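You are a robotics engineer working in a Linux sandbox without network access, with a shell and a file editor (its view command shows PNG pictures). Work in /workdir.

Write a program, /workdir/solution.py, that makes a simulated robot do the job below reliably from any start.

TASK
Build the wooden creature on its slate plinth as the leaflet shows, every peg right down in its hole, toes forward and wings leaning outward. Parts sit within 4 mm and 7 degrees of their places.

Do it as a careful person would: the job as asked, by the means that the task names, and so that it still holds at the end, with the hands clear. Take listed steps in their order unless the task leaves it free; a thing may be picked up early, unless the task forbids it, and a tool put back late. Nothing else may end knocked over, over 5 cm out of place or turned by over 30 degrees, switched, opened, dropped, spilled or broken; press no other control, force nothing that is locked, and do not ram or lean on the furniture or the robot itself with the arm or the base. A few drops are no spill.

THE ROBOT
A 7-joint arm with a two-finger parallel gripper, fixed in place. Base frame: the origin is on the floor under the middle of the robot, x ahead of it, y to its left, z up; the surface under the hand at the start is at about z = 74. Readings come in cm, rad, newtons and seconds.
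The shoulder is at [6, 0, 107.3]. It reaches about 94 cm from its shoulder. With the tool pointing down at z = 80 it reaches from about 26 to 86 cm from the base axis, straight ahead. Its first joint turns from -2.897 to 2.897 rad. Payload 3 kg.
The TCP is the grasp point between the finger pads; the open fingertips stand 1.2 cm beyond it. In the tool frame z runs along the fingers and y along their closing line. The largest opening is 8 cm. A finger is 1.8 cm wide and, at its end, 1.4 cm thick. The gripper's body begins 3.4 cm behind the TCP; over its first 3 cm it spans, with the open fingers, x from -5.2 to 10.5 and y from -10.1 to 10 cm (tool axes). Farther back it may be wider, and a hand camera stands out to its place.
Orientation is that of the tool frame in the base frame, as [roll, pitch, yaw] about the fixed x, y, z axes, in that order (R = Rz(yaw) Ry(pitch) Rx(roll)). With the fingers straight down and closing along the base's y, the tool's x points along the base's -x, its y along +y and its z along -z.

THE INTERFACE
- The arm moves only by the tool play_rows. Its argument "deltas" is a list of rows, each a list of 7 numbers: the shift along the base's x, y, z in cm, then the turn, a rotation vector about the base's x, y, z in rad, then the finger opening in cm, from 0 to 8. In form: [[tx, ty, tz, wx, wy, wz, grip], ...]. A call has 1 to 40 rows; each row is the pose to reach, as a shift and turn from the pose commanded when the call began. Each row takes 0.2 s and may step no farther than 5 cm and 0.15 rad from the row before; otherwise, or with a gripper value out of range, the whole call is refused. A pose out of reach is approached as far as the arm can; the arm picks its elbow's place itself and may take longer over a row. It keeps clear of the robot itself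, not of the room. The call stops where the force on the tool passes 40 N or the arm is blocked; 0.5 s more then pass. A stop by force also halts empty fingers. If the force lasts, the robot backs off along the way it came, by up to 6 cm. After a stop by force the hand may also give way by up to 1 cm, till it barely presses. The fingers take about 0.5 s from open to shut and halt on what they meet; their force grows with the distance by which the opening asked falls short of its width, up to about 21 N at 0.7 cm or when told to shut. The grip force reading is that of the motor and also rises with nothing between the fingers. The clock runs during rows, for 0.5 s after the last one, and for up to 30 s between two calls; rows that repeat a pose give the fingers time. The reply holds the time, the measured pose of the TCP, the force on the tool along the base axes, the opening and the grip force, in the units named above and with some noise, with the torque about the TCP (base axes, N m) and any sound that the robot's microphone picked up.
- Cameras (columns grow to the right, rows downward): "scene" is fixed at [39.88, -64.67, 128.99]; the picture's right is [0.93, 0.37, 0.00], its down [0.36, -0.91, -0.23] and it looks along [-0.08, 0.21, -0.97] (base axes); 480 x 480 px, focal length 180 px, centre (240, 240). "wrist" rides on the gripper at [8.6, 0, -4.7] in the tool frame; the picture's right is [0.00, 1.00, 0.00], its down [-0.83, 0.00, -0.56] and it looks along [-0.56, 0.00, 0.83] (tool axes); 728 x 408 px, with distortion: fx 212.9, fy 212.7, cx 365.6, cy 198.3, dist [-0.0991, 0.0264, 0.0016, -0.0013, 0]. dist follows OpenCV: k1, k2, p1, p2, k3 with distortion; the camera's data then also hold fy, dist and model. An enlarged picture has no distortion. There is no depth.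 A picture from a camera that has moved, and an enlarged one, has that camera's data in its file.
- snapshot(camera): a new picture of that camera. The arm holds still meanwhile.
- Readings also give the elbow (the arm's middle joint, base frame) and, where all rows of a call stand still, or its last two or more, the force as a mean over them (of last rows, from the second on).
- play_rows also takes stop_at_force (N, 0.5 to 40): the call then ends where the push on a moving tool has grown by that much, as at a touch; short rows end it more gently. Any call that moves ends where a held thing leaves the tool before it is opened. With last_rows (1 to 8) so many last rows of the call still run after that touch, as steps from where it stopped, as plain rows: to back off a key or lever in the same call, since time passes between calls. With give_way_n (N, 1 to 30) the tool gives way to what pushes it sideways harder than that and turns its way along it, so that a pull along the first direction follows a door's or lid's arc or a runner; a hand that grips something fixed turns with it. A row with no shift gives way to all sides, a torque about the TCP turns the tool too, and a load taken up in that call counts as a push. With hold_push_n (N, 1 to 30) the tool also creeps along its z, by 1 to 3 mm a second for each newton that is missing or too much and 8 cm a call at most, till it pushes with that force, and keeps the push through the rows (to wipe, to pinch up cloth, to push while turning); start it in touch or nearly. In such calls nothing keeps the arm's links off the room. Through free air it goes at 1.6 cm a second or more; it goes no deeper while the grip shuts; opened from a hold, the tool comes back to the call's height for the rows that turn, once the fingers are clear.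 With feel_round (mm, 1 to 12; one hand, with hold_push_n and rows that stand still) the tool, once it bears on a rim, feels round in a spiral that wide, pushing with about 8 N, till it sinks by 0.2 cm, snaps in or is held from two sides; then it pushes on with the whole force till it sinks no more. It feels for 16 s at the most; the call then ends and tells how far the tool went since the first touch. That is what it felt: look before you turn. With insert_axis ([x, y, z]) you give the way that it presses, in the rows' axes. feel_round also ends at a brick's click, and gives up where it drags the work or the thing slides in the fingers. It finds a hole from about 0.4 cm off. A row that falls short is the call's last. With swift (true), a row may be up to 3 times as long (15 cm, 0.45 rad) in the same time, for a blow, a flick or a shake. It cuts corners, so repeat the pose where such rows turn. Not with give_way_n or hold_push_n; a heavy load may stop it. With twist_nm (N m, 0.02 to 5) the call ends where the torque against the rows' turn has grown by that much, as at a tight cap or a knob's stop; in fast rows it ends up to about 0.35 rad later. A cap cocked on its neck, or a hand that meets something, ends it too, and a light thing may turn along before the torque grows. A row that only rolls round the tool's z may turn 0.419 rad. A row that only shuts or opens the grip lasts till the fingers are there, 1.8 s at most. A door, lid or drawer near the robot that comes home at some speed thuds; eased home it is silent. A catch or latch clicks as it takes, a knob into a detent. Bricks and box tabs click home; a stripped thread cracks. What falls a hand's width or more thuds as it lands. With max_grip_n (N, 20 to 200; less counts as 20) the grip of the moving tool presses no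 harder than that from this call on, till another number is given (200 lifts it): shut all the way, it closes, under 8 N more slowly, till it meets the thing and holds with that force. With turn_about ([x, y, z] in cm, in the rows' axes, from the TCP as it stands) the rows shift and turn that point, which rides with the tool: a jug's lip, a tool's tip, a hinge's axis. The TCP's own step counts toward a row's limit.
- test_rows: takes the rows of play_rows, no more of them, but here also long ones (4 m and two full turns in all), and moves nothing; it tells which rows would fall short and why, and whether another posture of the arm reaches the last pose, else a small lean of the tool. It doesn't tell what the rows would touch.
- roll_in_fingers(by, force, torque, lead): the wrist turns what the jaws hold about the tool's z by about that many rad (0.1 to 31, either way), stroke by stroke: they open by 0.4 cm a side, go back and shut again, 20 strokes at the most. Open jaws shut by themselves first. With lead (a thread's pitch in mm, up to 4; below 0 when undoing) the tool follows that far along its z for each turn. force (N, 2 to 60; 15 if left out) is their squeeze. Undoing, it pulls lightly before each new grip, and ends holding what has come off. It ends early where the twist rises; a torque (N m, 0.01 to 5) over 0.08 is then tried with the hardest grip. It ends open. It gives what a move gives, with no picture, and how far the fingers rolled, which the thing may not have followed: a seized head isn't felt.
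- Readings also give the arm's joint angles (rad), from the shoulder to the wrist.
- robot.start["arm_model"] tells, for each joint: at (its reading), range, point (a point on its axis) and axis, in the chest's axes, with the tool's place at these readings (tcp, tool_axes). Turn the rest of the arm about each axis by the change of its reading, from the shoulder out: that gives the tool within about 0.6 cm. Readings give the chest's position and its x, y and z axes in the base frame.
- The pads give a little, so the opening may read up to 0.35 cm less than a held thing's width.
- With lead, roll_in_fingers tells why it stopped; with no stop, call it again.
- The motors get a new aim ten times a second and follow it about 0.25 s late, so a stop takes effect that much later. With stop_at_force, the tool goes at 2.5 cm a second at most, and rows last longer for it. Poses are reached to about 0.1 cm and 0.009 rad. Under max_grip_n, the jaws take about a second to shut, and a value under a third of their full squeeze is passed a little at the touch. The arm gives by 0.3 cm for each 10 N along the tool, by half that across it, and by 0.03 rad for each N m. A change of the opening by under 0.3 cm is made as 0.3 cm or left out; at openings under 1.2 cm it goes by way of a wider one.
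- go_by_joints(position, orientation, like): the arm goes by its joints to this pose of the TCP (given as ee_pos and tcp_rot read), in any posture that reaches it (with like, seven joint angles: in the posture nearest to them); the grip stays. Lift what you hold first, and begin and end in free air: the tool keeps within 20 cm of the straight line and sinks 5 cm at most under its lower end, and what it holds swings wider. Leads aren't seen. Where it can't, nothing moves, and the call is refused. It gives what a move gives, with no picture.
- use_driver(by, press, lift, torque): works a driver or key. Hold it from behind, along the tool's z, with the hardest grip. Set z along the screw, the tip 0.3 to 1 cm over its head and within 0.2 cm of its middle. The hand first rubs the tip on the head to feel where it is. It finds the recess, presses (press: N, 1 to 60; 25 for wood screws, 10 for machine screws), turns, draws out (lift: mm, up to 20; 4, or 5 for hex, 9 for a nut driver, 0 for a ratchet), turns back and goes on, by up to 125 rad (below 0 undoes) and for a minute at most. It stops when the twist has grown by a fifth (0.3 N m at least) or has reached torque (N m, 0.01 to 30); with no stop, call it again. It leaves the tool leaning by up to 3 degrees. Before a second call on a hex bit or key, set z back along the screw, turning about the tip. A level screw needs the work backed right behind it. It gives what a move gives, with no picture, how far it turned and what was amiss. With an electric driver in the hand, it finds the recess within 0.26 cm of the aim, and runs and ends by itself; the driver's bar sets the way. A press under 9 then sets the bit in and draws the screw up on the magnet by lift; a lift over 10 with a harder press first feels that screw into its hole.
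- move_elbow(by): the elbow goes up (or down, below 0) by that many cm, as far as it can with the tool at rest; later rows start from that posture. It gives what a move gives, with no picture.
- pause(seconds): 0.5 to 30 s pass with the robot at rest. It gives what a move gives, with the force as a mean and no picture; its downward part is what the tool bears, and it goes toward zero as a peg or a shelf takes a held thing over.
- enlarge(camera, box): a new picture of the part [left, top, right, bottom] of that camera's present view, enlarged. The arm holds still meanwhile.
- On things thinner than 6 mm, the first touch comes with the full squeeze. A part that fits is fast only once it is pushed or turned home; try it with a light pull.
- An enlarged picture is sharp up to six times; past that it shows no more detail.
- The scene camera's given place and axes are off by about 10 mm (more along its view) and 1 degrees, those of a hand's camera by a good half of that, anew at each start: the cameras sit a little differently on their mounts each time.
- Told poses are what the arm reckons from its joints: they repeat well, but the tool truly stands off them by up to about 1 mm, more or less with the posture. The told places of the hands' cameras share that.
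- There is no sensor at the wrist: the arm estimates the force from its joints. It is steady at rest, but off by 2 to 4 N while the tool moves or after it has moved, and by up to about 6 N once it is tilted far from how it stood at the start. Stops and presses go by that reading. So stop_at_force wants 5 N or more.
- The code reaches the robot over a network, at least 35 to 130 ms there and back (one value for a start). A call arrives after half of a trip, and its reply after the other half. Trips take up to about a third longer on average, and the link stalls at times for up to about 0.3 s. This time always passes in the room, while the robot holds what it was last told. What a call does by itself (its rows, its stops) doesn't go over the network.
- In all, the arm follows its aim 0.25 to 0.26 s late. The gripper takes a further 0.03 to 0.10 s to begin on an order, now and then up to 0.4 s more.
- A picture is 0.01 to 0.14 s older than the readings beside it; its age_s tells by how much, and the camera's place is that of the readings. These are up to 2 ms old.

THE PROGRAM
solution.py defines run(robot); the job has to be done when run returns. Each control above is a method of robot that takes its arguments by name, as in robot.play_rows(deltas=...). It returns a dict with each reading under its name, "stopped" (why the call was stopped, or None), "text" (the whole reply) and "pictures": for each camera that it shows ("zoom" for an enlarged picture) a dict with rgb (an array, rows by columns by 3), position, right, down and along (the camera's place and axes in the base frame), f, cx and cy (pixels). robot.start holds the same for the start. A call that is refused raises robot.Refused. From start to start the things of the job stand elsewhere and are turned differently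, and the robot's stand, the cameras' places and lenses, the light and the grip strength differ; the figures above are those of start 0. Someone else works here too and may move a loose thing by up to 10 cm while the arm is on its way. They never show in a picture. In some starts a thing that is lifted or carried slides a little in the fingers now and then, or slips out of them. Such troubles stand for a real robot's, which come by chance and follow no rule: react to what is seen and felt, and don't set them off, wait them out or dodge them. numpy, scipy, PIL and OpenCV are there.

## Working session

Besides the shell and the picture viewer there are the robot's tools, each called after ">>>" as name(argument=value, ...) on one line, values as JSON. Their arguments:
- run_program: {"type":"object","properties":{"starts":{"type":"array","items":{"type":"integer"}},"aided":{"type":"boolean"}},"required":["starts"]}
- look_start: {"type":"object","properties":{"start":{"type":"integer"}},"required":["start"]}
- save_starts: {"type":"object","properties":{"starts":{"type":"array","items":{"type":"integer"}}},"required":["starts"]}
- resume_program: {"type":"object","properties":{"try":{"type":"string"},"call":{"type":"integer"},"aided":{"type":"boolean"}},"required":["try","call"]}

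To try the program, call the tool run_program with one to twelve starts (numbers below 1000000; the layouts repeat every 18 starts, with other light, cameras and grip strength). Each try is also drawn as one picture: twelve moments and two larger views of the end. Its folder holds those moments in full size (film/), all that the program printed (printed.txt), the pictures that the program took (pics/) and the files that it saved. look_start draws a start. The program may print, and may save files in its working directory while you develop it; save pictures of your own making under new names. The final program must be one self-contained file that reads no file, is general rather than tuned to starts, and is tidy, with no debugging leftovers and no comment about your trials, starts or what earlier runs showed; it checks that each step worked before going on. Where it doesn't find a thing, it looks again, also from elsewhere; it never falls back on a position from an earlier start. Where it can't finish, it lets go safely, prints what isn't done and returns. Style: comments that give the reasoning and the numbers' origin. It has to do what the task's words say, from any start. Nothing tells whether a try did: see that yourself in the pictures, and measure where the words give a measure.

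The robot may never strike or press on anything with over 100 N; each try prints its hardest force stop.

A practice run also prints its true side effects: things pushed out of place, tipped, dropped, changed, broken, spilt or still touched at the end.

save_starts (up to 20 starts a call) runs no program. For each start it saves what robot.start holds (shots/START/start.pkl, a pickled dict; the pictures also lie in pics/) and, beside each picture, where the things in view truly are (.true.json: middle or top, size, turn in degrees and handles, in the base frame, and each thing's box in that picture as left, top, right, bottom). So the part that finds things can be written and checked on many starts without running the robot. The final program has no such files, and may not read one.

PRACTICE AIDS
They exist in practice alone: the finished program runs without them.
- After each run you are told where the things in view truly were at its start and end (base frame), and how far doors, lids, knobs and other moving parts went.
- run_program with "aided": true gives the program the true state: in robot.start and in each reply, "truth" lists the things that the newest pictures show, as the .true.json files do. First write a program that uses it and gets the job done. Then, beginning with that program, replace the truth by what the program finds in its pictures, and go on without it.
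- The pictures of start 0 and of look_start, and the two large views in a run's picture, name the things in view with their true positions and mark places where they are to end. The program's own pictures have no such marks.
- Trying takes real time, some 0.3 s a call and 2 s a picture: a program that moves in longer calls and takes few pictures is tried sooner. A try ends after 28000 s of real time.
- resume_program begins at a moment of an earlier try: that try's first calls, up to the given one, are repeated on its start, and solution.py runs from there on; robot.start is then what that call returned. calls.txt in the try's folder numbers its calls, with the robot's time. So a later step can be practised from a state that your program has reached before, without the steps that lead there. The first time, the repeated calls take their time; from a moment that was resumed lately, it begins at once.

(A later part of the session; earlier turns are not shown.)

```bash
cd /workdir; cat dev/src/70_routes.py
```

```text
# ---------------------------------------------------------------------------- how a part gets to its seat

class Router:
    """Plans the moves of parts for the workshop as it stands."""

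    def __init__(self, shop):
        self.shop, self.kinematics = shop, shop.arm.kinematics
        self.failed = []        # shapes, the grasps on them that have not worked, and whether the fingers got there

    def start(self, thing, heights, grasps=None):
        """The part where it is. A grasp costs more for each one like it that has failed."""
        here = Station(thing.shape, thing.T, heights, self.kinematics, grasps=grasps)
        for shape, on_part, touched in self.failed:
            if shape is thing.shape:
                off = inverse(thing.T @ on_part) @ here.tools
                same_pinch = (np.linalg.norm(off[:, :3, 3], axis=1) < 1.2) & (np.abs(off[:, 1, 1]) > 0.96)
                same_attitude = (off[:, 1, 1] > 0.96) & (off[:, 2, 2] > 0.96)
                here.costs += 0.7 * touched * same_pinch + 0.7 * same_attitude
        return here

    def rough_start(self, thing, heights):
        grasps = rough_grasps(thing, heights)
        return grasps and self.start(thing, heights, grasps)

    def ease(self, thing, heights):
        """The cost of the best grasp of any kind on a part where it is."""
        starts = filter(None, (self.start(thing, heights), self.rough_start(thing, heights)))
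        return min((here.costs + here.grasps.costs).min() for here in starts)

    def holders(self, thing, heights):
        """The part in each free holder of its kind, either way round."""
        shape, taken = thing.shape, [other.into for other in self.shop.parts if other is not thing]
        turns = {HORN: 1, RUFF: 1, FRONT_LEG: 4}.get(shape, 2)
        others = Heights(self.shop.board, [other for other in self.shop.parts if other is not thing])
        places = [(holder, holder.T @ pose(R=turn(2 * np.pi * k / turns * EZ))) for holder in self.shop.holders
                  if shape in holder.takes and holder not in taken for k in range(turns)]
        return [Station(shape, T, heights, self.kinematics, holder) for holder, T in places
                if others.room([T], shape.skin(0.4))[0] >= 0.5]

    def free_spot(self, thing, heights):
        """A place on the bare table, in easy reach, with as much room around it as may be."""
        x, y = np.meshgrid(np.arange(-36, 37.0, 2), np.arange(-18, 30.0, 2))
        spots = carry(self.shop.board, np.c_[x.ravel(), y.ravel(), 0 * x.ravel()])
        floor, room = self.shop.floor(spots), np.zeros(len(spots))
        for radius in np.arange(1, 15.0):
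            rim = spots[:, None] + circle(radius, 0, n=24)
            rise = heights.top(rim, 3) - floor[:, None]
            # Under the part the top has to be level; farther out, things may be as high as the hand's underside.
            free = np.abs(rise) < 0.2 if radius < thing.shape.radius + 1.5 else rise < 0.35 * radius - 1
            room += free.all(1) & (room == radius - 1)
        away = np.abs(np.linalg.norm(spots[:, :2] - Kinematics.SHOULDER[:2], axis=1) - 50)
        best = np.argmax(room - 0.02 * away ** 2 - 0.02 * np.linalg.norm(spots - thing.middle, axis=1)
                         - 99 * ((room < thing.shape.radius + 1) | (floor > MAT)))
        return np.r_[spots[best, :2], floor[best]]

    def laid(self, shape, down, spot, height, heights):
        """The part with its centre of mass so high over a spot, turned each of the eight ways that there is room for."""
        turns = [turn((radial(spot) + yaw) * EZ) @ turn_onto(down, -EZ) for yaw in np.arange(8) * np.pi / 4]
        poses = [pose(spot + height * EZ - R @ shape.centre_of_mass, R) for R in turns]
        room = heights.room([shifted(T, 0.45 * EZ) for T in poses], shape.skin(0.4))
        return [Station(shape, T, heights, self.kinematics) for T, kept in zip(poses, room) if kept >= 0.5]

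    def table(self, thing, heights):
        """The part on a free spot in each of its steady poses, and a wing also on top of the empty holders.

        Up there the fingers get far enough down its thin edges to lean over, as they must to stand it up.
        """
        shape, spot, stations = thing.shape, self.free_spot(thing, heights), []
        downs = shape.rests[:shape.steady]
        if shape in (*WINGS, RED_CREST, ORANGE_CREST, TAIL):        # these can't be turned over
            downs = [min(downs, key=lambda down: thing.T[2, :3] @ down)]
        if shape in WINGS:
            face = unit(EY - (LEAN if shape is LEFT_WING else -LEAN) * EZ) * np.sign(downs[0][1])
            for holder in self.shop.holders:
                if holder.takes[0] in (FRONT_LEG, HIND_LEG, NECK, TAIL):
                    stations += self.laid(shape, face, holder.T[:3, 3], 0.3, heights)
        for down in downs:
            stations += self.laid(shape, down, spot, ((shape.corners - shape.centre_of_mass) @ down).max(), heights)
        return stations

    def rough_move(self, shape, here, onward, heights, best):
        """The cheapest move by a rough grasp to one of the stops with these onward costs, if it beats the best so far."""
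        for stop in sorted(onward, key=onward.get) if here else ():
            rest = onward[stop] + 1.5 * bool(stop.into)     # a peg is harder to set in from a rough grasp
            before = here.costs + here.grasps.costs
            before[2.5 + before + rest >= best.cost] = np.inf
            if np.isfinite(before).any():
                there = Station(shape, shifted(stop.T, spare(shape, stop.into) * EZ), heights, self.kinematics,
                                stop.into, here.grasps, before, None if stop.into else 400)
                best = cheapest([best, Move(here, there, rest)])
        return best

    def plan(self, thing, goal, bearer, heights, now=None, holders=True):
        """The first move of the part's cheapest way to the goal.

        With now, the heights as they are, the part is taken early, to wait at a stop until things stand as in heights.
        """
        shape, stops = thing.shape, []
        here, there = self.start(thing, now or heights), Station(shape, goal, heights, self.kinematics, bearer)
        best, none = Move(here, there, np.inf if now else 0), Move(here, there, np.inf)
        # A move costs 3 at the very least, so stops are worth working out only if the way so far is dear.
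        for worth_trying, more in ((6.5, self.holders), (9, self.table)):
            if best.cost <= worth_trying:
                return best
            stops += more(thing, heights)
            onward = costs_onward(stops, there)
            first = {stop: cost for stop, cost in onward.items() if holders or not stop.into}
            best = cheapest([best] + [Move(here, stop, cost) for stop, cost in first.items()])
        lying = [stop for stop in stops if not stop.into]
        if lying and not any(np.isfinite(onward[stop]) for stop in lying):      # only rough grasps lead on from the table
            grasps, upright = rough_grasps(Thing(shape, lying[0].T), heights), {stop: onward[stop] for stop in stops if stop.into}
            for stop in lying if grasps else ():
                first[stop] = self.rough_move(shape, self.start(Thing(shape, stop.T), heights, grasps), upright, heights, none).cost
        return self.rough_move(shape, self.rough_start(thing, now or heights), first, heights, best)

    def in_the_way_of(self, thing):
        """A loose part whose removal makes the part easier to take, or at least comes nearer to that."""
        shop = self.shop
        near = sorted((other for other in shop.parts if other is not thing and not other.seat
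                       and np.linalg.norm(other.middle - thing.middle) < 20), key=lambda o: np.linalg.norm(o.middle - thing.middle))
        def without(some):
            return self.ease(thing, shop.furniture.plus([t for t in (shop.plinth, *shop.parts) if t not in (thing, *some)]))

        now, gone = without([]), near
        best = without(gone)
        if not best < now - 1:
            return None
        for other in near[::-1]:        # put back those that do no harm
            if without([t for t in gone if t is not other]) < min(best + 0.5, now - 1):
                gone = [t for t in gone if t is not other]
        return min(gone, key=lambda other: self.ease(other, shop.heights(without=other)), default=None)

    def finger_stands(self, thing):
        """Ways to stand a finger beside a part, the other one next to it or well away: poses, openings and its tips."""
        shop, skin, stands = self.shop, carry(thing.T, thing.shape.skin(0.4)), []
        grid = np.mgrid[-30:31, -30:31].reshape(2, -1).T * 0.3 + thing.middle[:2]
        grid = grid[np.abs(np.linalg.norm(grid[:, None] - skin[:, :2], axis=2).min(1) - 1.6) < 0.7]
        heights = shop.heights()
        for yaw, pitch, floor, (opening, aside) in itertools.product(
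                np.arange(8) * np.pi / 4, (0, 0.3, -0.3, 0.55, -0.55), np.unique(shop.floor(skin)), ((0, 0), (8, 4.7), (8, -4.7))):
            R = turn((heading(shop.board) + yaw) * EZ) @ turn(pitch * EY) @ DOWN
            if R[:, 2] @ level(radial(thing.middle)) > -0.05:
                tips, tools = np.insert(grid, 2, floor + 0.15, 1), np.tile(pose(R=R), (len(grid), 1, 1))
                tools[:, :3, 3] = tips - R @ (0, aside, PAD_Z[1]) + PAD_X * abs(R[2, 0]) * EZ
                stands += [(tools[k], opening, tips[k]) for k in np.flatnonzero(heights.gripper_room(tools, opening) > 0.1)]
        return stands

    def stroke(self, thing):
        """A shove that leaves a part easier to take: its start, end and opening, and the part's pose after it; or None."""
        around, skin = self.shop.heights(without=thing), carry(thing.T, thing.shape.skin(0.4))
        stands, options = self.finger_stands(thing), []
        if not stands:
            return None
        tools, openings, tips = map(np.array, zip(*stands))
        places, place = np.unique(tips, axis=0, return_inverse=True)
        for way in map(level, np.arange(12) * np.pi / 6):
            ahead, aside, above = np.moveaxis((skin - places[:, None]) @ np.c_[way, np.cross(EZ, way), EZ], -1, 0)
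            # The finger has to meet the part soon, with its middle, and well below the part's top.
            ahead[(ahead < 0) | (np.abs(aside) > 0.6) | (above < 0.25)] = np.inf
            gaps, points = (ahead.min(1) - 0.8)[place.ravel()], skin[ahead.argmin(1)][place.ravel()]
            cells = np.floor(points[:, :2] / 2)
            for cell in np.unique(cells[gaps < 1.5], axis=0):
                some = np.flatnonzero((cells == cell).all(1) & (gaps < 1.5))
                far, T = pushed(thing, points[some].mean(0), way, around)
                for s in np.arange(0.5, far + 1.5, 0.5):
                    some = some[around.gripper_room(pose(s * way) @ tools[some], openings[some]) > 0]
                if far < 2 or not len(some):
                    continue
                some = some[np.argsort(gaps[some])]
                some = some[np.unique(tools[some, :3, 0].round(2), axis=0, return_index=True)[1]]
                ends = np.array([shifted(tools[k], (far + gaps[k]) * way) for k in some])
                costs = np.maximum(*(self.kinematics.reach(poses, around)[1] for poses in (tools[some], ends))) / 2
                k, moved = costs.argmin(), carry(T, thing.shape.skin(0.4))
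                crowded = np.mean(around.top(moved, -1) > moved[:, 2].min() + 0.3)
                beyond = max(np.linalg.norm(moved.mean(0)[:2] - Kinematics.SHOULDER[:2]) - 70, 0)
                options.append((costs[k] + 3 * crowded + 0.15 * beyond, tools[some[k]], ends[k], openings[some[k]], T))
        options = sorted((option for option in options if np.isfinite(option[0])), key=lambda option: option[0])[:10]
        self.dev_options = options  # DEV
        return min(options, key=lambda o: o[0] + min(self.ease(Thing(thing.shape, o[4]), around), 8))[1:] if options else None

    def gets_harder(self, thing, now, later):
        """Whether the part is going to lose a good share of its easy grasps."""
        before, after = (np.exp(-Station(thing.shape, thing.T, heights, self.kinematics).costs).sum() for heights in (now, later))
        return after <= 0.6 * before

    def first_of(self, seats, loose):
        """Of the open seats of a step, as (shape, goal, bearer), the number of the one to fill first, and its part."""
        parts = [thing for thing in loose if any(thing.shape is shape for shape, _, _ in seats)]
        if len(parts) == len(seats) == 1:
            return 0, parts[0]
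        heights, starts = self.shop.heights(), {}
        for thing in parts:
            around = self.shop.heights(without=thing)
            stops = self.holders(thing, around) if abs(thing.T[2, 2]) < 0.9 and thing.shape is not HORN else []
            starts[thing] = self.start(thing, around), stops, min(self.ease(thing, around), 10)

        def costs(seat, before):
            shape, goal, bearer = seat
            there = Station(shape, goal, heights.plus([Thing(*other[:2]) for other in before]), self.kinematics, bearer)
            by_table = 10 + 3 * min(there.costs.min(), 20)      # a rough guess, to tell the seats apart
            return {thing: min([Move(here, there).cost, by_table + ease]
                               + [Move(here, stop, rest).cost for stop, rest in costs_onward(stops, there).items()])
                    for thing, (here, stops, ease) in starts.items() if thing.shape is shape}

        options = []
        for k, seat in enumerate(seats):
            second = costs(seats[1 - k], [seat]) if len(seats) == 2 else {}
            options += [(cost + min([c for other, c in second.items() if other is not thing], default=0), k, thing)
                        for thing, cost in costs(seat, []).items()]
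        return min(options, key=lambda option: option[0])[1:]
```

```bash
cd /workdir; cat dev/src/80_handling.py
```

```text
# ---------------------------------------------------------------------------- taking and setting parts

def offset(T, goal):
    """How far a pose is from a goal, in the goal's axes: shift and turn."""
    D = inverse(goal) @ T
    return D[:3, 3], turn_vector(D[:3, :3])


def show(T, goal): return np.round(offset(T, goal)[0], 2).tolist(), np.round(offset(T, goal)[1], 3).tolist()  # DEV


class Hand:
    """One move of a part: taking it, measuring how it lies in the fingers, and setting it in or down."""

    def __init__(self, shop, thing, move):
        self.shop, self.arm, self.camera, self.thing, self.move = shop, shop.arm, shop.camera, thing, move
        self.shape, self.heights = thing.shape, shop.heights(without=thing)
        self.width, self.touched = move.width, False
        self.spare = 0.0 if move.firm else spare(self.shape, move.into)

    def holds(self):
        return self.arm.load and self.arm.opening > max(self.width - 0.5, self.width / 2)

    def widest(self, tool, width):
        """The widest useful opening for which there is room beside the part."""
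        way = [tool @ pose((0, 0, -back)) for back in (0, 1, 2, 4)]
        narrowest = width + 2 * GAP
        room = min(self.heights.gripper_room(way, narrowest).min(), 0.25)
        return next((opening for opening in np.minimum(width + np.array([1.6, 1.2, 0.9]), 8)
                     if self.heights.gripper_room(way, opening + 0.2).min() >= max(room, 0.05)), narrowest)

    def backed_off(self, tool, opening):
        """The pose along the fingers from which the hand is free to go straight up."""
        way = [tool @ pose((0, 0, -back)) for back in np.arange(1, 12.0)]
        clear = np.cumprod(self.heights.gripper_room(way, opening) > 0) > 0
        room = np.minimum(self.shop.heights().gripper_room(way, opening), 0.5) * clear
        return way[2 + room[2:].argmax()]

    def take(self, views):
        thing, arm, on_part = self.thing, self.arm, self.move.on_part
        tool = thing.T @ on_part
        opening = self.widest(tool, self.width)
        if not self.shop.heights().gripper_room([arm.T], opening)[0]:
            arm.go_up(self.shop.heights())
        arm.set_grip(opening)
        arm.travel(self.backed_off(tool, opening), self.shop.heights(), [tool])
        view, others = self.camera.shoot(thing.middle, self.shape.radius + 1), self.shop.things(without=thing)
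        # Someone may have moved the part while the arm was on its way.
        seen, agree = fit(self.shape, thing.T, [view], others, (0.2, 0.1), (0.1, 0.1, 0.05, 0.02, 0.02, 0.03))
        log("  before grasp", round(agree, 2), show(seen, thing.T))  # DEV
        if in_sight(view, self.shape, thing.T, others) and (agree < 0.4 or apart(seen, thing.T)[0] > 0.4):
            raise Trouble(f"the {self.shape.name} is no longer where it was")
        thing.T = self.shop.refit(thing, [*views, view], others, (0.1,))[1].T
        tool, self.touched = thing.T @ on_part, True
        if not (arm.move(tool @ pose((0, 0, -2)), 0.5, stop_at_force=7) and arm.move(tool, 0.3, stop_at_force=7)):
            # The fingertips may touch the table a little early.
            if apart(arm.T, tool)[0] > 0.2:
                raise Trouble(f"the fingers met something on their way to the {self.shape.name}")
        else:
            arm.settle(tool)
        log("  at grasp", show(arm.T, tool), arm.force)  # DEV
        held, before = inverse(arm.T) @ thing.T, arm.T
        arm.set_grip(0)
        log("  shut", arm.opening, round(self.width, 2), arm.force)  # DEV
        globals().get("GRASPS", []).append((len(globals().get("REC", self).__dict__.get("log", [])), self.shape.name, self.move.dev, held, arm.T, arm.opening, self.width))  # DEV
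        if arm.stopped or thing.into and apart(arm.T, before)[0] > 0.3:     # as a rule, the tool gives by under 0.2 cm
            raise Trouble(f"the hand was jolted as it closed on the {self.shape.name}")
        if not (-0.45 if self.move.firm else -0.3 * self.width) < arm.opening - self.width < 0.3:
            raise Trouble(f"the fingers did not close on the {self.shape.name} as they should")
        # The pads centre the part and square it up; along them it stays where it was.
        squared = inverse(on_part)
        squared[[0, 2], 3] += (held @ on_part)[[0, 2], 3]
        arm.load, self.width = Thing(self.shape, squared), arm.opening
        up, rise = (thing.T[:3, 2], self.shape.peg_length + 0.8) if thing.into else (EZ, 1.5)
        taken = arm.T
        if not arm.move(shifted(taken, rise * up), 0.3, stop_at_force=12) and self.holds():
            arm.move(taken, 0.3, stop_at_force=25)      # pulling on would drag the board along
            self.let_go()
            raise Trouble(f"the {self.shape.name} did not come up freely")
        thing.into = None
        self.look()

    def look(self, centre=None, field=0.0):
        """Finds how the part lies in the fingers, and gives the picture.

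        Held by broad faces, it can only shift along the pads and turn about the closing line.
        """
        arm, prior = self.arm, self.arm.T @ self.arm.load.T
        if not self.holds():
            raise Trouble(f"the {self.shape.name} slipped out of the fingers")
        view = self.camera.shoot(carry(prior, self.shape.middle) if centre is None else centre, max(self.shape.radius + 1, field))
        others, self.thing.T = self.shop.things(without=self.thing), prior
        if not in_sight(view, self.shape, prior, others):
            log("  in hand: hidden")  # DEV
            return view
        askew = np.array([0, 1, 0, 1, 0, 1]) * (not self.move.firm or self.shape in WINGS and self.width > 1)
        T, agree = fit(self.shape, prior, [view], others, (0.25, 0.15, 0.1),
                       (0.1, 0.04, 0.1, 0.015, 0.025, 0.015) + 0.06 * askew, frame=arm.T)
        log("  in hand", round(agree, 2), show(T @ inverse(prior) @ arm.T, arm.T), arm.opening)  # DEV
        if agree < 0.9:
            # It may have slid. If so, that will have been mostly down or up, for weight and pushes act that way.
            closing = arm.T[:3, 1]
            aside = unit(np.cross(closing, -EZ))
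            down = np.cross(aside, closing)
            frame = pose(arm.T[:3, 3], np.c_[aside, closing, down])
            starts = [shifted(turned_about(prior, turn(angle * closing), arm.T[:3, 3]), x * aside + z * down) for x, z, angle in (
                (0, 0.4, 0), (0, 0.9, 0), (0, -0.5, 0), (0.5, 0.2, 0), (-0.5, 0.2, 0), (0, 0.2, 0.2), (0, 0.2, -0.2))]
            if agree < 0.5:
                starts += [turned_about(prior, turn(angle * axis), arm.T[:3, 3]) for angle in (0.5, -0.5, 0.25, -0.25) for axis in arm.T[:3, :3].T]
            slid = [fit(self.shape, start, [view], others, (0.5, 0.25, 0.15, 0.1),
                        (0.25, 0.05, 0.8, 0.02, 0.1, 0.02) + 0.15 * askew, prior, frame) for start in starts]
            best = max(slid, key=lambda s: s[1])
            log("  slid?", round(best[1], 2), show(best[0] @ inverse(prior) @ frame, frame), "TAKEN" * (best[1] > agree + (0.08 if best[1] > 0.86 else 0.16)))  # DEV
            if best[1] > agree + (0.08 if best[1] > 0.86 else 0.16):
                T, agree = best
        if agree < 0.3:
            raise Trouble(f"the {self.shape.name} is not in the fingers as it should be")
        arm.load.T, self.thing.T = inverse(arm.T) @ T, T
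        return view

    def tool_for(self, T):
        return T @ inverse(self.arm.load.T)

    def aim(self, goal, bearer):
        """Sees the part and the hole in one picture, so that the camera's errors fall out; gives the goal anew."""
        view = self.look(carry(goal, (0, 0, 2)), 5)
        others = self.shop.things(without=bearer)
        if not in_sight(view, bearer.shape, bearer.T, others):
            log("  bearer: hidden")  # DEV
            return goal
        T, agree = fit(bearer.shape, bearer.T, [view], others, (0.25, 0.15, 0.1), (0.1, 0.1, 0.07, 0.005, 0.005, 0.01), frame=self.move.goal)
        log("  bearer", round(agree, 2), show(T @ inverse(bearer.T) @ self.move.goal, self.move.goal))  # DEV
        if agree < 0.55:        # it may have been nudged; in its place, more of its edges agree
            found, more = max((fit(bearer.shape, shifted(bearer.T, 0.6 * level(azimuth)), [view], others, (0.5, 0.25, 0.15, 0.1),
                                   (0.5, 0.5, 0.02, 0.005, 0.005, 0.03), frame=self.move.goal)
                               for azimuth in np.arange(6) * np.pi / 3), key=lambda f: f[1])
            log("  nudged?", round(more, 2), show(found @ inverse(bearer.T) @ self.move.goal, self.move.goal))  # DEV
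            if more > max(0.6, agree + 0.25):
                change = found @ inverse(bearer.T)
                self.shop.displace(bearer, change)
                self.move.goal, self.heights = change @ self.move.goal, self.shop.heights(without=self.thing)
                return self.move.goal
        if agree < 0.3:
            raise Trouble(f"the {bearer.shape.name} is not where it was")
        return T @ inverse(bearer.T) @ self.move.goal

    def set_in(self):
        arm, depth, goal = self.arm, self.shape.peg_length - self.spare, self.move.goal
        up = goal[:3, 2]

        def height():
            return offset(arm.T @ arm.load.T, goal)[0][2]

        arm.travel(self.tool_for(shifted(goal, (depth + 0.8) * up)), self.heights, [self.tool_for(goal)])
        for spiral in (3, 5, 5, 9):
            goal = self.aim(goal, self.move.into)
            over = self.tool_for(shifted(goal, (depth + 0.3) * up))
            if arm.move(over, 0.3, stop_at_force=10):
                arm.settle(over, carry(arm.load.T, (0, 0, -self.shape.peg_length)))
                log("  over hole", show(arm.T @ arm.load.T, goal), arm.force)  # DEV
                # It takes some 6 N for a peg's chamfer to lead the arm aside.
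                arm.move(shifted(arm.T, -(height() + 0.05) * up), 0.1, stop_at_force=10)
            log("  down", show(arm.T @ arm.load.T, goal), arm.force, (arm.stopped or "")[:30])  # DEV
            if not self.holds():
                raise Trouble(f"the {self.shape.name} slipped out of the fingers")
            if 0.15 < height() < depth + 0.2:       # any higher, and it is not the peg's tip that has touched
                arm.play([arm.T] * 2, hold_push_n=8, feel_round=spiral, insert_axis=(-up).tolist())
                log("  felt", show(arm.T @ arm.load.T, goal), arm.force, (arm.stopped or "")[:300])  # DEV
            self.look()
            log("  seen", show(self.thing.T, goal))  # DEV
            shift = offset(self.thing.T, goal)[0]
            if shift[2] < 0.4 * depth and np.linalg.norm(shift[:2]) < 0.5:
                self.thing.T, self.thing.into = shifted(self.thing.T, -self.spare * up), self.move.into
                return self.let_go()
            arm.move(shifted(arm.T, max(0.6, depth + 0.8 - height()) * up), 0.3)
            arm.move(self.tool_for(shifted(goal, (depth + 0.8) * up)), 0.3, stop_at_force=10)
        raise Trouble(f"the {self.shape.name} does not go into its hole")

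    def set_down(self):
        arm, goal = self.arm, self.move.goal
        arm.travel(self.tool_for(shifted(goal, 1.5 * EZ)), self.heights, [self.tool_for(goal)])
        self.look()
        goal = shifted(goal, -self.spare * EZ)
        arm.move(self.tool_for(shifted(goal, 0.03 * EZ)), 0.15, stop_at_force=5)
        log("  laid", show(arm.T @ arm.load.T, goal), arm.force, (arm.stopped or "")[:30])  # DEV
        self.thing.T = goal
        self.let_go()

    def put_away(self, spot):
        """Lowers the part onto a free spot just as it is held."""
        arm = self.arm
        R = turn((radial(spot) - radial(arm.T[:3, 3])) * EZ) @ turn_onto(arm.T[:3, 2], -EZ) @ arm.T[:3, :3]
        drop = max(1.4, -carry(pose(R=R) @ arm.load.T, self.shape.corners)[:, 2].min())
        arm.travel(pose(spot + (drop + 3) * EZ, R), self.heights)
        arm.move(pose(spot + drop * EZ, R), 0.2, stop_at_force=5)
        self.thing.T = arm.T @ arm.load.T
        self.let_go()

    def let_go(self):
        arm = self.arm
        opening = self.widest(arm.T, arm.opening + 0.15)
        arm.load = None
        arm.set_grip(opening)
        log("  opened", arm.opening, arm.force)  # DEV
        arm.move(self.backed_off(arm.T, opening), 0.4, stop_at_force=10)
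```

```bash
cd /workdir; cat dev/src/90_run.py
```

```text
# ---------------------------------------------------------------------------- the job

def log(*a): print(f"[{len(REC.log) if 'REC' in globals() else 0}]", *a, file=LOG, flush=True)  # DEV
LOG = open("log.txt", "w") if "OFFLINE" not in globals() else sys.stdout  # DEV


class Builder:
    def __init__(self, shop):
        self.shop, self.arm, self.router = shop, shop.arm, Router(shop)
        self.hand, self.checked = None, set()

    def open_seats(self):
        """What is left to do, step by step."""
        filled = [thing.seat for thing in self.shop.parts]
        return [left for left in ([seat for seat in step if seat not in filled] for step in STEPS) if left]

    def goal(self, seat):
        """The seat's part, its pose there, and what bears it."""
        shape, bearer, place = seat
        bearer = next(thing for thing in self.shop.things() if thing.shape is bearer and (thing.seat or bearer is PLINTH))
        return shape, bearer.T @ pose(place), bearer

    def inspect(self, thing):
        """Looks at a loose part closely; gives the views."""
        shop = self.shop
        views, others = shop.close_views(thing.middle, thing.shape.radius + 1.5), shop.things(without=thing)
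        shapes = [shape for shape in WINGS if shape in shop.lacking([t for t in shop.parts if t.seat])] if thing.shape in WINGS else [thing.shape]
        # The ruff's outline repeats every 30 degrees, but its square hole does not.
        spins = (0, -1, 1) if thing.shape is RUFF and not thing.into else (0,)
        fits = shop.recognise(shapes, thing.middle, views, others,
                              [Thing(thing.shape, thing.T @ pose(R=turn(k * np.pi / 6 * EZ)), thing.into) for k in spins])
        log("inspect", thing.shape.name, len(views), [(t.shape.name, round(float(s), 2)) for s, t in fits])  # DEV
        if not fits or fits[0][0] < 0.5:
            shop.parts.remove(thing)
            raise Trouble(f"the {thing.shape.name} is not where it was")
        seen = shop.refit(fits[0][1], views, others, (0.15, 0.1))[1]
        log("  moved by", show(seen.T, thing.T), seen.middle.round(2))  # DEV
        if seen.shape is not thing.shape:       # from afar the wings may be taken for one another
            shop.parts = [other for other in shop.parts if other.shape is not seen.shape]
        thing.shape, thing.T, thing.into = seen.shape, seen.T, seen.into
        return views

    def check_seat(self, thing, seat):
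        """Measures how a part sits, with the hand away; it counts as built in if it is right down."""
        shop, goal = self.shop, self.goal(seat)[1]
        if thing.shape is HORN:
            goal = pose(goal[:3, 3], turn_onto(thing.T[:3, 2], goal[:3, 2]) @ thing.T[:3, :3])
        views = shop.close_views(carry(goal, thing.shape.middle), max(thing.shape.radius + 1, 4))
        thing.T, agree = max((fit(thing.shape, start, views, shop.things(without=thing), (0.4, 0.25, 0.15, 0.1),
                                  (0.3, 0.3, 0.6, 0.1, 0.1, 0.1), frame=start) for start in (goal, thing.T)), key=lambda f: f[1])
        log("SEAT", thing.shape.name, len(views), round(agree, 2), show(thing.T, goal))  # DEV
        shift, lean = offset(thing.T, goal)
        thing.seat = seat if agree > 0.4 and shift[2] < 0.2 and np.linalg.norm(lean[:2]) < 0.1 else None

    def move(self, thing, views, move):
        log("MOVE", thing.shape.name, move.dev)  # DEV
        if not np.isfinite(move.cost):
            raise Trouble(f"there is no way to take the {thing.shape.name} to its seat")
        self.hand = Hand(self.shop, thing, move)
        self.hand.take(views)
        self.hand.set_in() if move.into else self.hand.set_down()
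        self.hand = None

    def shove(self, thing, start, end, opening, T):
        log("SHOVE", thing.shape.name, start[:3, 3].round(1), end[:3, 3].round(1), opening)  # DEV
        arm = self.arm
        arm.set_grip(opening)
        arm.travel(shifted(start, 3 * EZ), self.shop.heights(), [start, end])
        if arm.move(start, 0.3, stop_at_force=6):
            arm.move(end, 0.4, stop_at_force=10)
        log("  shoved", show(arm.T, end), arm.force, arm.stopped)  # DEV
        gone = (arm.T[:3, 3] - start[:3, 3]) * (1, 1, 0)
        thing.T = between(thing.T, T, np.linalg.norm(gone) / apart(start, end)[0])
        arm.play(stepped(chain([arm.T, shifted(arm.T, -0.1 * gone), shifted(arm.T, 4 * EZ - 0.1 * gone)]), 0.5, 0.1))

    def install(self, thing, seat):
        """Takes the part to its seat, in as many moves as it needs."""
        shoves = 0
        for _ in range(10):
            views = self.inspect(thing)
            shape, goal, bearer = self.goal(seat)
            if thing.shape is not shape:
                return
            if thing.into is bearer and apart(thing.T, goal)[0] < 0.2:
                self.check_seat(thing, seat)
                if thing.seat:
                    return
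            move = self.router.plan(thing, goal, bearer, self.shop.heights(without=thing))
            other = self.router.in_the_way_of(thing) if move.risk > 4 else None
            if other:
                log("in the way of", shape.name, move.dev, "is", other.shape.name)  # DEV
                self.set_aside(other, holders=False)
                continue
            # A shove takes the place of a very poor grasp, but one that doesn't help is not repeated for ever.
            stroke = self.router.stroke(thing) if move.risk > 5 + 2 * shoves and not thing.into else None
            if stroke:
                shoves += 1
                self.shove(thing, *stroke)
                continue
            self.move(thing, views, move)
            if thing.into is bearer:
                return self.check_seat(thing, seat)

    def foresee(self, thing):
        """A loose part's goal, what is to bear it, and the heights as they will be by its turn."""
        creature, standing = {PLINTH: self.shop.plinth}, []
        for step in STEPS:
            for shape, bearer, place in step:
                if shape is thing.shape:
                    earlier = [built for built, its_step in standing if its_step is not step]
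                    return creature[bearer].T @ pose(place), creature[bearer], self.shop.heights(without=thing).plus(earlier)
                creature[shape] = Thing(shape, creature[bearer].T @ pose(place))
                standing.append((creature[shape], step))

    def set_aside(self, thing, holders=True):
        """Moves a part to a holder or a free spot from which it can be taken when its turn comes."""
        views = self.inspect(thing)
        self.move(thing, views, self.router.plan(thing, *self.foresee(thing), self.shop.heights(without=thing), holders))

    def make_way(self, thing):
        """Sets a part aside now if the creature would later keep the arm from it."""
        (goal, bearer, later), now = self.foresee(thing), self.shop.heights(without=thing)
        if self.router.gets_harder(thing, now, later):
            waiting, early = (self.router.plan(thing, goal, bearer, later, heights).cost for heights in (None, now))
            log("make way?", thing.shape.name, round(waiting, 1), round(early, 1))  # DEV
            if early < waiting - 0.5:
                self.set_aside(thing)

    def free_hand(self):
        """Puts down what the fingers still hold and withdraws them."""
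        arm, hand, thing = self.arm, self.hand, self.hand.thing
        self.router.failed.append((hand.shape, hand.move.on_part, hand.touched))
        if hand.holds():
            arm.move(shifted(arm.T, 2.6 * EZ), 0.3, stop_at_force=20)
            hand.put_away(self.router.free_spot(thing, hand.heights))
        else:
            if arm.load and hand.move.into and apart(arm.T @ arm.load.T, hand.move.goal)[0] < 4:
                # It may have dropped into its hole; the next look will tell.
                thing.T, thing.into = hand.move.goal, hand.move.into
            elif arm.load:      # it has fallen, so it is to be looked for below
                thing.T = pose((*arm.T[:2, 3], MAT))
            arm.load = None
            if arm.grip == 0:
                arm.set_grip(arm.opening + 1)
            arm.move(arm.T @ pose((0, 0, -3)), 0.4, stop_at_force=15)
        self.hand = None

    def review(self):
        """Looks the creature over from the top down. A part that bears nothing and no longer sits right is to be redone."""
        shop = self.shop
        built = sorted((thing for thing in shop.parts if thing.seat), key=lambda thing: -KIT.index(thing.shape))
        views = shop.close_views(np.mean([thing.middle for thing in built], 0), 11) if built else []
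        if shop.shaken and views:
            shop.displace(shop.plinth, find_slid(shop.creature(), views, [], 0.6))
        for thing in built:
            if not any(other.seat and thing.shape in (other.seat[1], *UNDER.get(other.shape, ())) for other in built):
                T, agree = fit(thing.shape, thing.T, views, shop.things(without=thing), (0.25, 0.15), (0.2, 0.2, 0.2, 0.03, 0.03, 0.03))
                log("review", thing.shape.name, round(agree, 2), show(T, thing.T))  # DEV
                if agree < 0.5 or apart(T, thing.T)[0] > 0.2:
                    self.check_seat(thing, thing.seat)

    def next_job(self):
        """The next part to handle and its seat; no seat if it is only to be checked for lying in the way."""
        shop, seats = self.shop, self.open_seats()[0]
        if any(shape in shop.lacking(shop.parts) for shape, _, _ in seats):
            shop.search()
        loose = [thing for thing in shop.parts if not thing.seat]
        for thing in loose:
            if thing not in self.checked and all(thing.shape is not seat[0] for seat in seats):
                return thing, None
        due = [thing for thing in loose if any(thing.shape is seat[0] for seat in seats)]
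        if not due:
            raise Trouble(f"the {seats[0][0].name} is not to be found")
        k, thing = self.router.first_of([self.goal(seat) for seat in seats], due)
        return thing, seats[k]

    def build(self):
        """Works until all is built and reviewed. After a setback, it frees the hand and looks around anew."""
        shop, setbacks, upset, thing = self.shop, 0, False, None
        while setbacks < 25:
            try:
                if not shop.calibrated:
                    shop.find_plinth()
                elif upset:
                    if self.hand:
                        self.free_hand()
                    shop.follow()
                    self.review()
                    shop.search(thing and thing.middle)
                upset, thing = False, None
                snapshot(self)  # DEV
                if not self.open_seats():
                    self.review()
                    if not self.open_seats():
                        return
                thing, seat = self.next_job()
                if seat:
                    self.install(thing, seat)
                    setbacks += not thing.seat
                else:
                    self.checked.add(thing)
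                    self.make_way(thing)
            except (Trouble, self.arm.robot.Refused) as trouble:
                log("TROUBLE", trouble)  # DEV
                print("Setback:", trouble)
                setbacks, upset = setbacks + 1, True
                if setbacks > 13: return  # DEV

    def withdraw(self):
        """Lets go of what is still held, low over whatever is below, and takes the hand up and away."""
        arm = self.arm
        if self.hand and self.hand.holds():
            try:
                self.free_hand()
            except (Trouble, arm.robot.Refused):
                arm.move(pose((*arm.T[:2, 3], TABLE), arm.T[:3, :3]), 0.5, stop_at_force=6)
                self.hand.let_go()
        arm.load = None
        if self.shop.calibrated:
            arm.go_up(self.shop.heights())


def snapshot(b): "REC" in globals() and REC.snapshot(b)  # DEV
def run(robot):
    builder = Builder(Workshop(robot))
    builder.build()
    try:
        builder.withdraw()
    except (Trouble, robot.Refused) as trouble:
        print("The hand could not be withdrawn:", trouble)
    left = [seat[0].name for step in builder.open_seats() for seat in step]
    print(f"Not built in: {', '.join(left)}." if left else "The creature is built.")
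```

```bash
cd /workdir; cat dev/src/60_workshop.py
```

```text
# ---------------------------------------------------------------------------- what is where

def usual(shape, T):
    """Where two poses look alike, these parts are more likely to be upright."""
    return 0.85 if shape in (BODY, HEAD, TAIL, RED_CREST, ORANGE_CREST) and T[2, 2] < 0.8 else 1.0


class Workshop:
    """The robot's picture of the board and the parts, kept up to date by looking."""

    def __init__(self, robot):
        self.arm = Arm(robot)
        self.camera = Camera(self.arm)
        self.parts, self.calibrated, self.shaken = [], False, False

    def set_board(self, board):
        self.board, self.holders, self.surroundings = board, board_fittings(board), Thing(SURROUNDINGS, board)
        self.plinth = Thing(PLINTH, shifted(board, PLINTH_HEIGHT * EZ))
        self.move_board(np.eye(4))

    def move_board(self, change):
        """Notes that the board has moved, with its holders and what stands in them."""
        self.board = change @ self.board
        for holder, moved in zip(self.holders, board_fittings(self.board)):
            holder.T = moved.T
        for part in self.parts:
            part.T = change @ part.T if part.into in self.holders else part.T
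        self.furniture = Heights(self.board, [Thing(BOARD, self.board), self.surroundings, *self.holders])

    def creature(self):
        return [self.plinth, *(part for part in self.parts if part.seat)]

    def things(self, without=None):
        return [thing for thing in (self.plinth, *self.holders, *self.parts) if thing is not without]

    def heights(self, without=None):
        return self.furniture.plus([thing for thing in (self.plinth, *self.parts) if thing is not without])

    def floor(self, points):
        """The height of table, mat or plinth under these places."""
        x, y, _ = carry(inverse(self.board), points).T
        on_mat = (x > BOARD_X[0]) & (x < BOARD_X[1]) & (y > BOARD_Y[0]) & (y < BOARD_Y[1])
        on_plinth = np.all(np.abs(carry(inverse(self.plinth.T), points)[..., :2]) < (8.5, 4.8), axis=-1)
        return np.where(on_plinth, MAT + PLINTH_HEIGHT, np.where(on_mat, MAT, TABLE))

    def unexplored(self):
        """Until the parts are found, the tallest one (the tail in its holder) may be anywhere."""
        return self.heights().plus([Thing(Shape("parts", "any").box((-50, 50), (-30, 40), (0, 10.5)).done(10.0), self.board)])

    def board_views(self):
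        """Wide pictures, first the one at hand, then from high up all around."""
        yield View(self.arm.robot.start["pictures"]["scene"])
        for azimuth in (0, -0.7, 0.7, -1.4, 1.4):
            self.arm.move(shifted(self.arm.T, (115 - self.arm.T[2, 3]) * EZ), 4)
            self.arm.move(pose(Kinematics.SHOULDER + 48 * level(azimuth) + 8 * EZ, turn(azimuth * EZ) @ DOWN), 4)
            yield View(self.arm.robot.snapshot(camera="wrist")["pictures"]["wrist"])

    def find_plinth(self):
        """Finds the board, then calibrates the wrist camera on the plinth's edges and holes."""
        for wide in self.board_views():
            board, score = find_board(wide)
            if score < 0.7:
                continue
            self.set_board(board)
            target, heights = self.plinth.T[:3, 3], self.unexplored()
            view = self.camera.look(target, slanting(radial(target), 0.2), 26, 13, heights)
            plinth, score = find_plinth(view, self.plinth.T, 6) if view else (None, 0)
            if score > 0.12:
                break
        else:
            raise Trouble("the plinth is not to be seen")
        mat = view.project(carry(plinth, np.stack(np.broadcast_arrays(
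            np.arange(-18, 18.0)[:, None], np.arange(-14, -6.0), -PLINTH_HEIGHT), -1)))[0]
        self.camera.grey = np.median(view.sample(mat, view.raw)[view.shows(mat)], 0)
        view.balance(self.camera.grey)
        self.set_board(shifted(plinth, -PLINTH_HEIGHT * EZ))
        views, target = [], plinth[:3, 3]
        # Sideways steps show how the camera is turned, turns of the hand where it sits: (yaw, pitch, azimuth, tilt).
        for yaw, pitch, azimuth, tilt in ((0, 0, 1.2, 0.6), (0, 0, -1.2, 0.6), (0, -0.3, 0, 0.85), (1.5, 0, 1.5, 0.3),
                                          (1.5, 0.5, 0, 0.3), (-1.5, 0.4, -1.5, 0), (-1.5, -0.25, -1.5, 0.7), (0, 0, 0, 0.4)):
            if view:
                near, score = find_plinth(view, plinth, 2)
                near, agree = fit(PLINTH, near, [view], spread=(1, 1, 1, 0.02, 0.02, 0.1))
                if agree > 0.4:
                    views.append((view, inverse(view.T) @ near))
                    self.camera.mount, plinth = calibrate(views, plinth, self.camera.mount)
            R = turn((radial(target) + yaw) * EZ) @ turn(pitch * EY) @ DOWN
            view = self.camera.look(target, slanting(radial(target) + azimuth, tilt), 17, 9, heights, [R])
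        if len(views) < 4:
            raise Trouble("the camera could not be calibrated")
        self.set_board(shifted(plinth, -PLINTH_HEIGHT * EZ))
        self.calibrated = True

    def displace(self, thing, change):
        """Notes that a holder or a piece of the creature has moved; the creature does so as a whole, with its plinth."""
        for moved in [thing] if thing.takes else self.creature():
            moved.T = change @ moved.T

    def follow(self):
        """Finds the creature and the board anew, for both stand loose. If one has slid, the parts may have, too."""
        target = self.plinth.T[:3, 3]
        views = [view for azimuth in (0.9, -0.9) for view in [self.camera.look(
            target, slanting(radial(target) + azimuth, 0.4), 38, 20, self.unexplored())] if view]
        for things, others, within in ((self.creature(), [], 10), ([Thing(BOARD, self.board), *self.holders], self.creature(), 6)):
            change = find_slid(things, views, others, within) if views else np.eye(4)
            corners = carry(things[0].T, things[0].shape.corners)
            log("FOLLOW", things[0].shape.name, np.linalg.norm(carry(change, corners) - corners, axis=1).max().round(2))  # DEV
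            if np.linalg.norm(carry(change, corners) - corners, axis=1).max() > 0.4:       # less may be the error of far views
                self.shaken = True
                self.displace(self.plinth, change) if things[0] is self.plinth else self.move_board(change)

    def wide_views(self, targets, azimuth=0.0):
        """A picture of 15 cm to all sides of each target."""
        heights, views = self.unexplored(), []
        for target in targets:
            tilt = 0.45 if azimuth else 0.35 if np.linalg.norm(target[:2]) > 65 else 0.1
            turns = [turn((heading(self.board) - np.pi / 2) * EZ) @ turn(pitch * EY) @ DOWN for pitch in (0.25, 0)]
            sight = slanting(radial(target) + azimuth, tilt)
            views.append(self.camera.look(target, sight, 28, 15, heights, turns) or self.camera.look(target, sight, 28, 15, heights))
        return [view for view in views if view]

    def survey_views(self, azimuth=0.0):
        """Overlapping pictures of the board and of the table around it."""
        return self.wide_views(carry(self.board, [(x, y, 0) for x, y in (
            (-30, 8), (-30, -15), (0, -15), (30, -15), (30, 8), (15, 24), (-15, 24))]), azimuth)

    def close_views(self, target, field, count=3):
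        """Pictures of a place from well apart, out of those that the arm can get."""
        heights, views = self.heights(), []
        sights = [(1.45, 0.55), (0, 0.75), (-1.45, 0.55), (0.7, 0.7), (-0.7, 0.7), (0, 0.2), (2.6, 0.4), (-2.6, 0.4)]
        if (target - self.arm.T[:3, 3]) @ level(radial(target) + np.pi / 2) < 0:
            sights[0], sights[2] = sights[2], sights[0]
        for azimuth, tilt in sights:
            if len(views) < count:
                views += filter(None, [self.camera.look(target, slanting(radial(target) + azimuth, tilt),
                                                        max(14, 1.7 * field + 3), field, heights)])
        if not views:
            raise Trouble("the camera can't get near enough")
        return views

    def spots(self, view, colour, known):
        """Where the view shows paint of this colour that the known things do not account for."""
        cm = view.f / (view.T[2, 3] - MAT)
        mask = view.mask(colour) * ~view.covered([*known, *view.blockers], int(0.4 * cm))
        mask = cv2.GaussianBlur(mask, (0, 0), 0.45 * cm)
        rows, columns = np.nonzero((mask > 0.4) & (mask >= cv2.dilate(mask, np.ones((int(2.5 * cm) | 1,) * 2))))
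        places = view.on_level(np.c_[columns, rows], MAT + 1)
        # The leaflet, the shirt and the books carry pictures of the creature.
        free = (self.furniture.top(places) < MAT + 2.2) & (np.linalg.norm(places - view.T[:3, 3], axis=1) < 48)
        return thinned(places[free], 1.5)

    def recognise(self, shapes, spot, views, others, hints=()):
        """For each of the shapes, its best fit near the spot, as (score, Thing); the best first.

        hints are things that may well be there.
        """
        def merit(view):
            pixel, depth = view.project(spot)
            return view.shows(pixel, 2 * view.f / depth) * view.f / depth * unit(view.T[:3, 3] - spot)[2] ** 2

        views = sorted((view for view in views if view.shows(view.project(spot)[0])), key=merit, reverse=True)[:3]
        if not views:
            return []
        floor, perch = float(self.floor(spot)), float(self.furniture.top(spot, -1))
        floors = [floor] + [perch] * (shapes[0] in WINGS and perch > floor + 1)      # a wing may lie on top of a holder
        guesses = sorted(((score * usual(shape, T), Thing(shape, T)) for shape in shapes for z in floors
                          for score, T in silhouette_guesses(views[0], shape, spot, z)), key=lambda g: -g[0])
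        hints = [*hints, *(Thing(shape, holder.T, holder) for holder in self.holders for shape in shapes if shape in
                           holder.takes and np.linalg.norm(carry(holder.T, shape.middle)[:2] - spot[:2]) < 6)]
        best = {}
        for k, (promise, guess) in enumerate([(1, hint) for hint in hints] + guesses[:24]):
            so_far = max([0, *(score for score, _ in best.values())])
            if promise < 0.3 or so_far > 0.65 and (k > len(hints) + 6 or promise < guesses[0][0] - 0.2):
                break
            score, thing = self.refit(guess, views, others, (0.7, 0.4, 0.25, 0.15))
            if score > best.get(guess.shape, (0,))[0]:
                best[guess.shape] = score, thing
        return sorted(best.values(), key=lambda b: -b[0])

    def refit(self, guess, views, others, reaches):
        """Fits a loose part; gives the score and the part anew."""
        if guess.into:
            T, agree = fit(guess.shape, guess.T, views, others, reaches, (0.2, 0.2, 0.07, 0.02, 0.02, 0.04), frame=guess.T)
        else:
            T, agree = fit(guess.shape, guess.T, views, others, reaches, (1, 1, 0.7, 0.2, 0.2, 0.3), floor=self.floor)
        thing, skin = Thing(guess.shape, T, guess.into), carry(T, guess.shape.skin(0.4))
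        score = agree * paint_share(guess.shape, T, views, others) * usual(guess.shape, T)
        if not guess.into:      # it neither sinks into things nor floats above them
            off = max((self.floor(skin) - skin[:, 2]).max(), (skin[:, 2] - np.maximum(self.floor(skin), self.furniture.top(skin))).min(), 0)
            score /= 1 + off ** 2 + any(overlap(thing, holder, -0.1) for holder in self.holders)
        return score, thing

    def lacking(self, parts):
        lacking = list(KIT)
        for thing in parts:
            lacking.remove(thing.shape)
        return lacking

    def take_stock(self, views):
        """Adds the parts that are not yet known and show in the views."""
        for colour in ("teal", "purple", "red", "orange", "yellow", "cream"):
            shapes = [shape for shape in dict.fromkeys(self.lacking(self.parts)) if shape.colour == colour]
            found, sure, tried = [], [], []
            for view in views if shapes else ():
                for spot in self.spots(view, colour, self.parts):
                    pixel = np.round(view.project(spot)[0]).astype(int)
                    if view.covered(sure, 3)[pixel[1], pixel[0]] or any(np.linalg.norm(spot - t) < 1.5 for t in tried):
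                        continue
                    tried.append(spot)
                    fits = self.recognise(shapes, spot, views, self.things() + sure)
                    found += fits
                    sure += [thing for score, thing in fits[:1] if score > 0.65]
            for score, thing in sorted(found, key=lambda f: -f[0]):
                if (score > 0.35 and thing.shape in self.lacking(self.parts)
                        and not any(overlap(thing, other) for other in self.parts)):
                    thing.score = score  # DEV
                    self.parts.append(thing)
            self.dev_found = getattr(self, "dev_found", []) + found  # DEV

    def update(self, views):
        """Forgets the loose parts that the views don't find in their places, and adds those that they do show."""
        for thing in [thing for thing in self.parts if not thing.seat]:
            showing = [view for view in views if view.shows(view.project(carry(thing.T, thing.shape.corners))[0]).all()]
            if showing and self.refit(thing, showing, self.things(without=thing), (0.2, 0.15))[0] < 0.45:
                log("  forgets", thing.shape.name, thing.middle.round(1))  # DEV
                self.parts.remove(thing)
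        self.take_stock(views)

    def search(self, near=None):
        """Looks for parts that are lacking: around a place, then all over, then all over from the sides."""
        if near is not None and not self.shaken:
            spot = np.r_[near[:2], MAT]
            self.update([view for azimuth in (1.4, -1.4) for view in self.wide_views([spot], azimuth)])
        for azimuth in (0, 1.3, -1.3):
            if self.shaken or self.lacking(self.parts):
                self.update(self.survey_views(azimuth))
                self.shaken = False
        log("searched, lacking", [s.name for s in self.lacking(self.parts)])  # DEV
```

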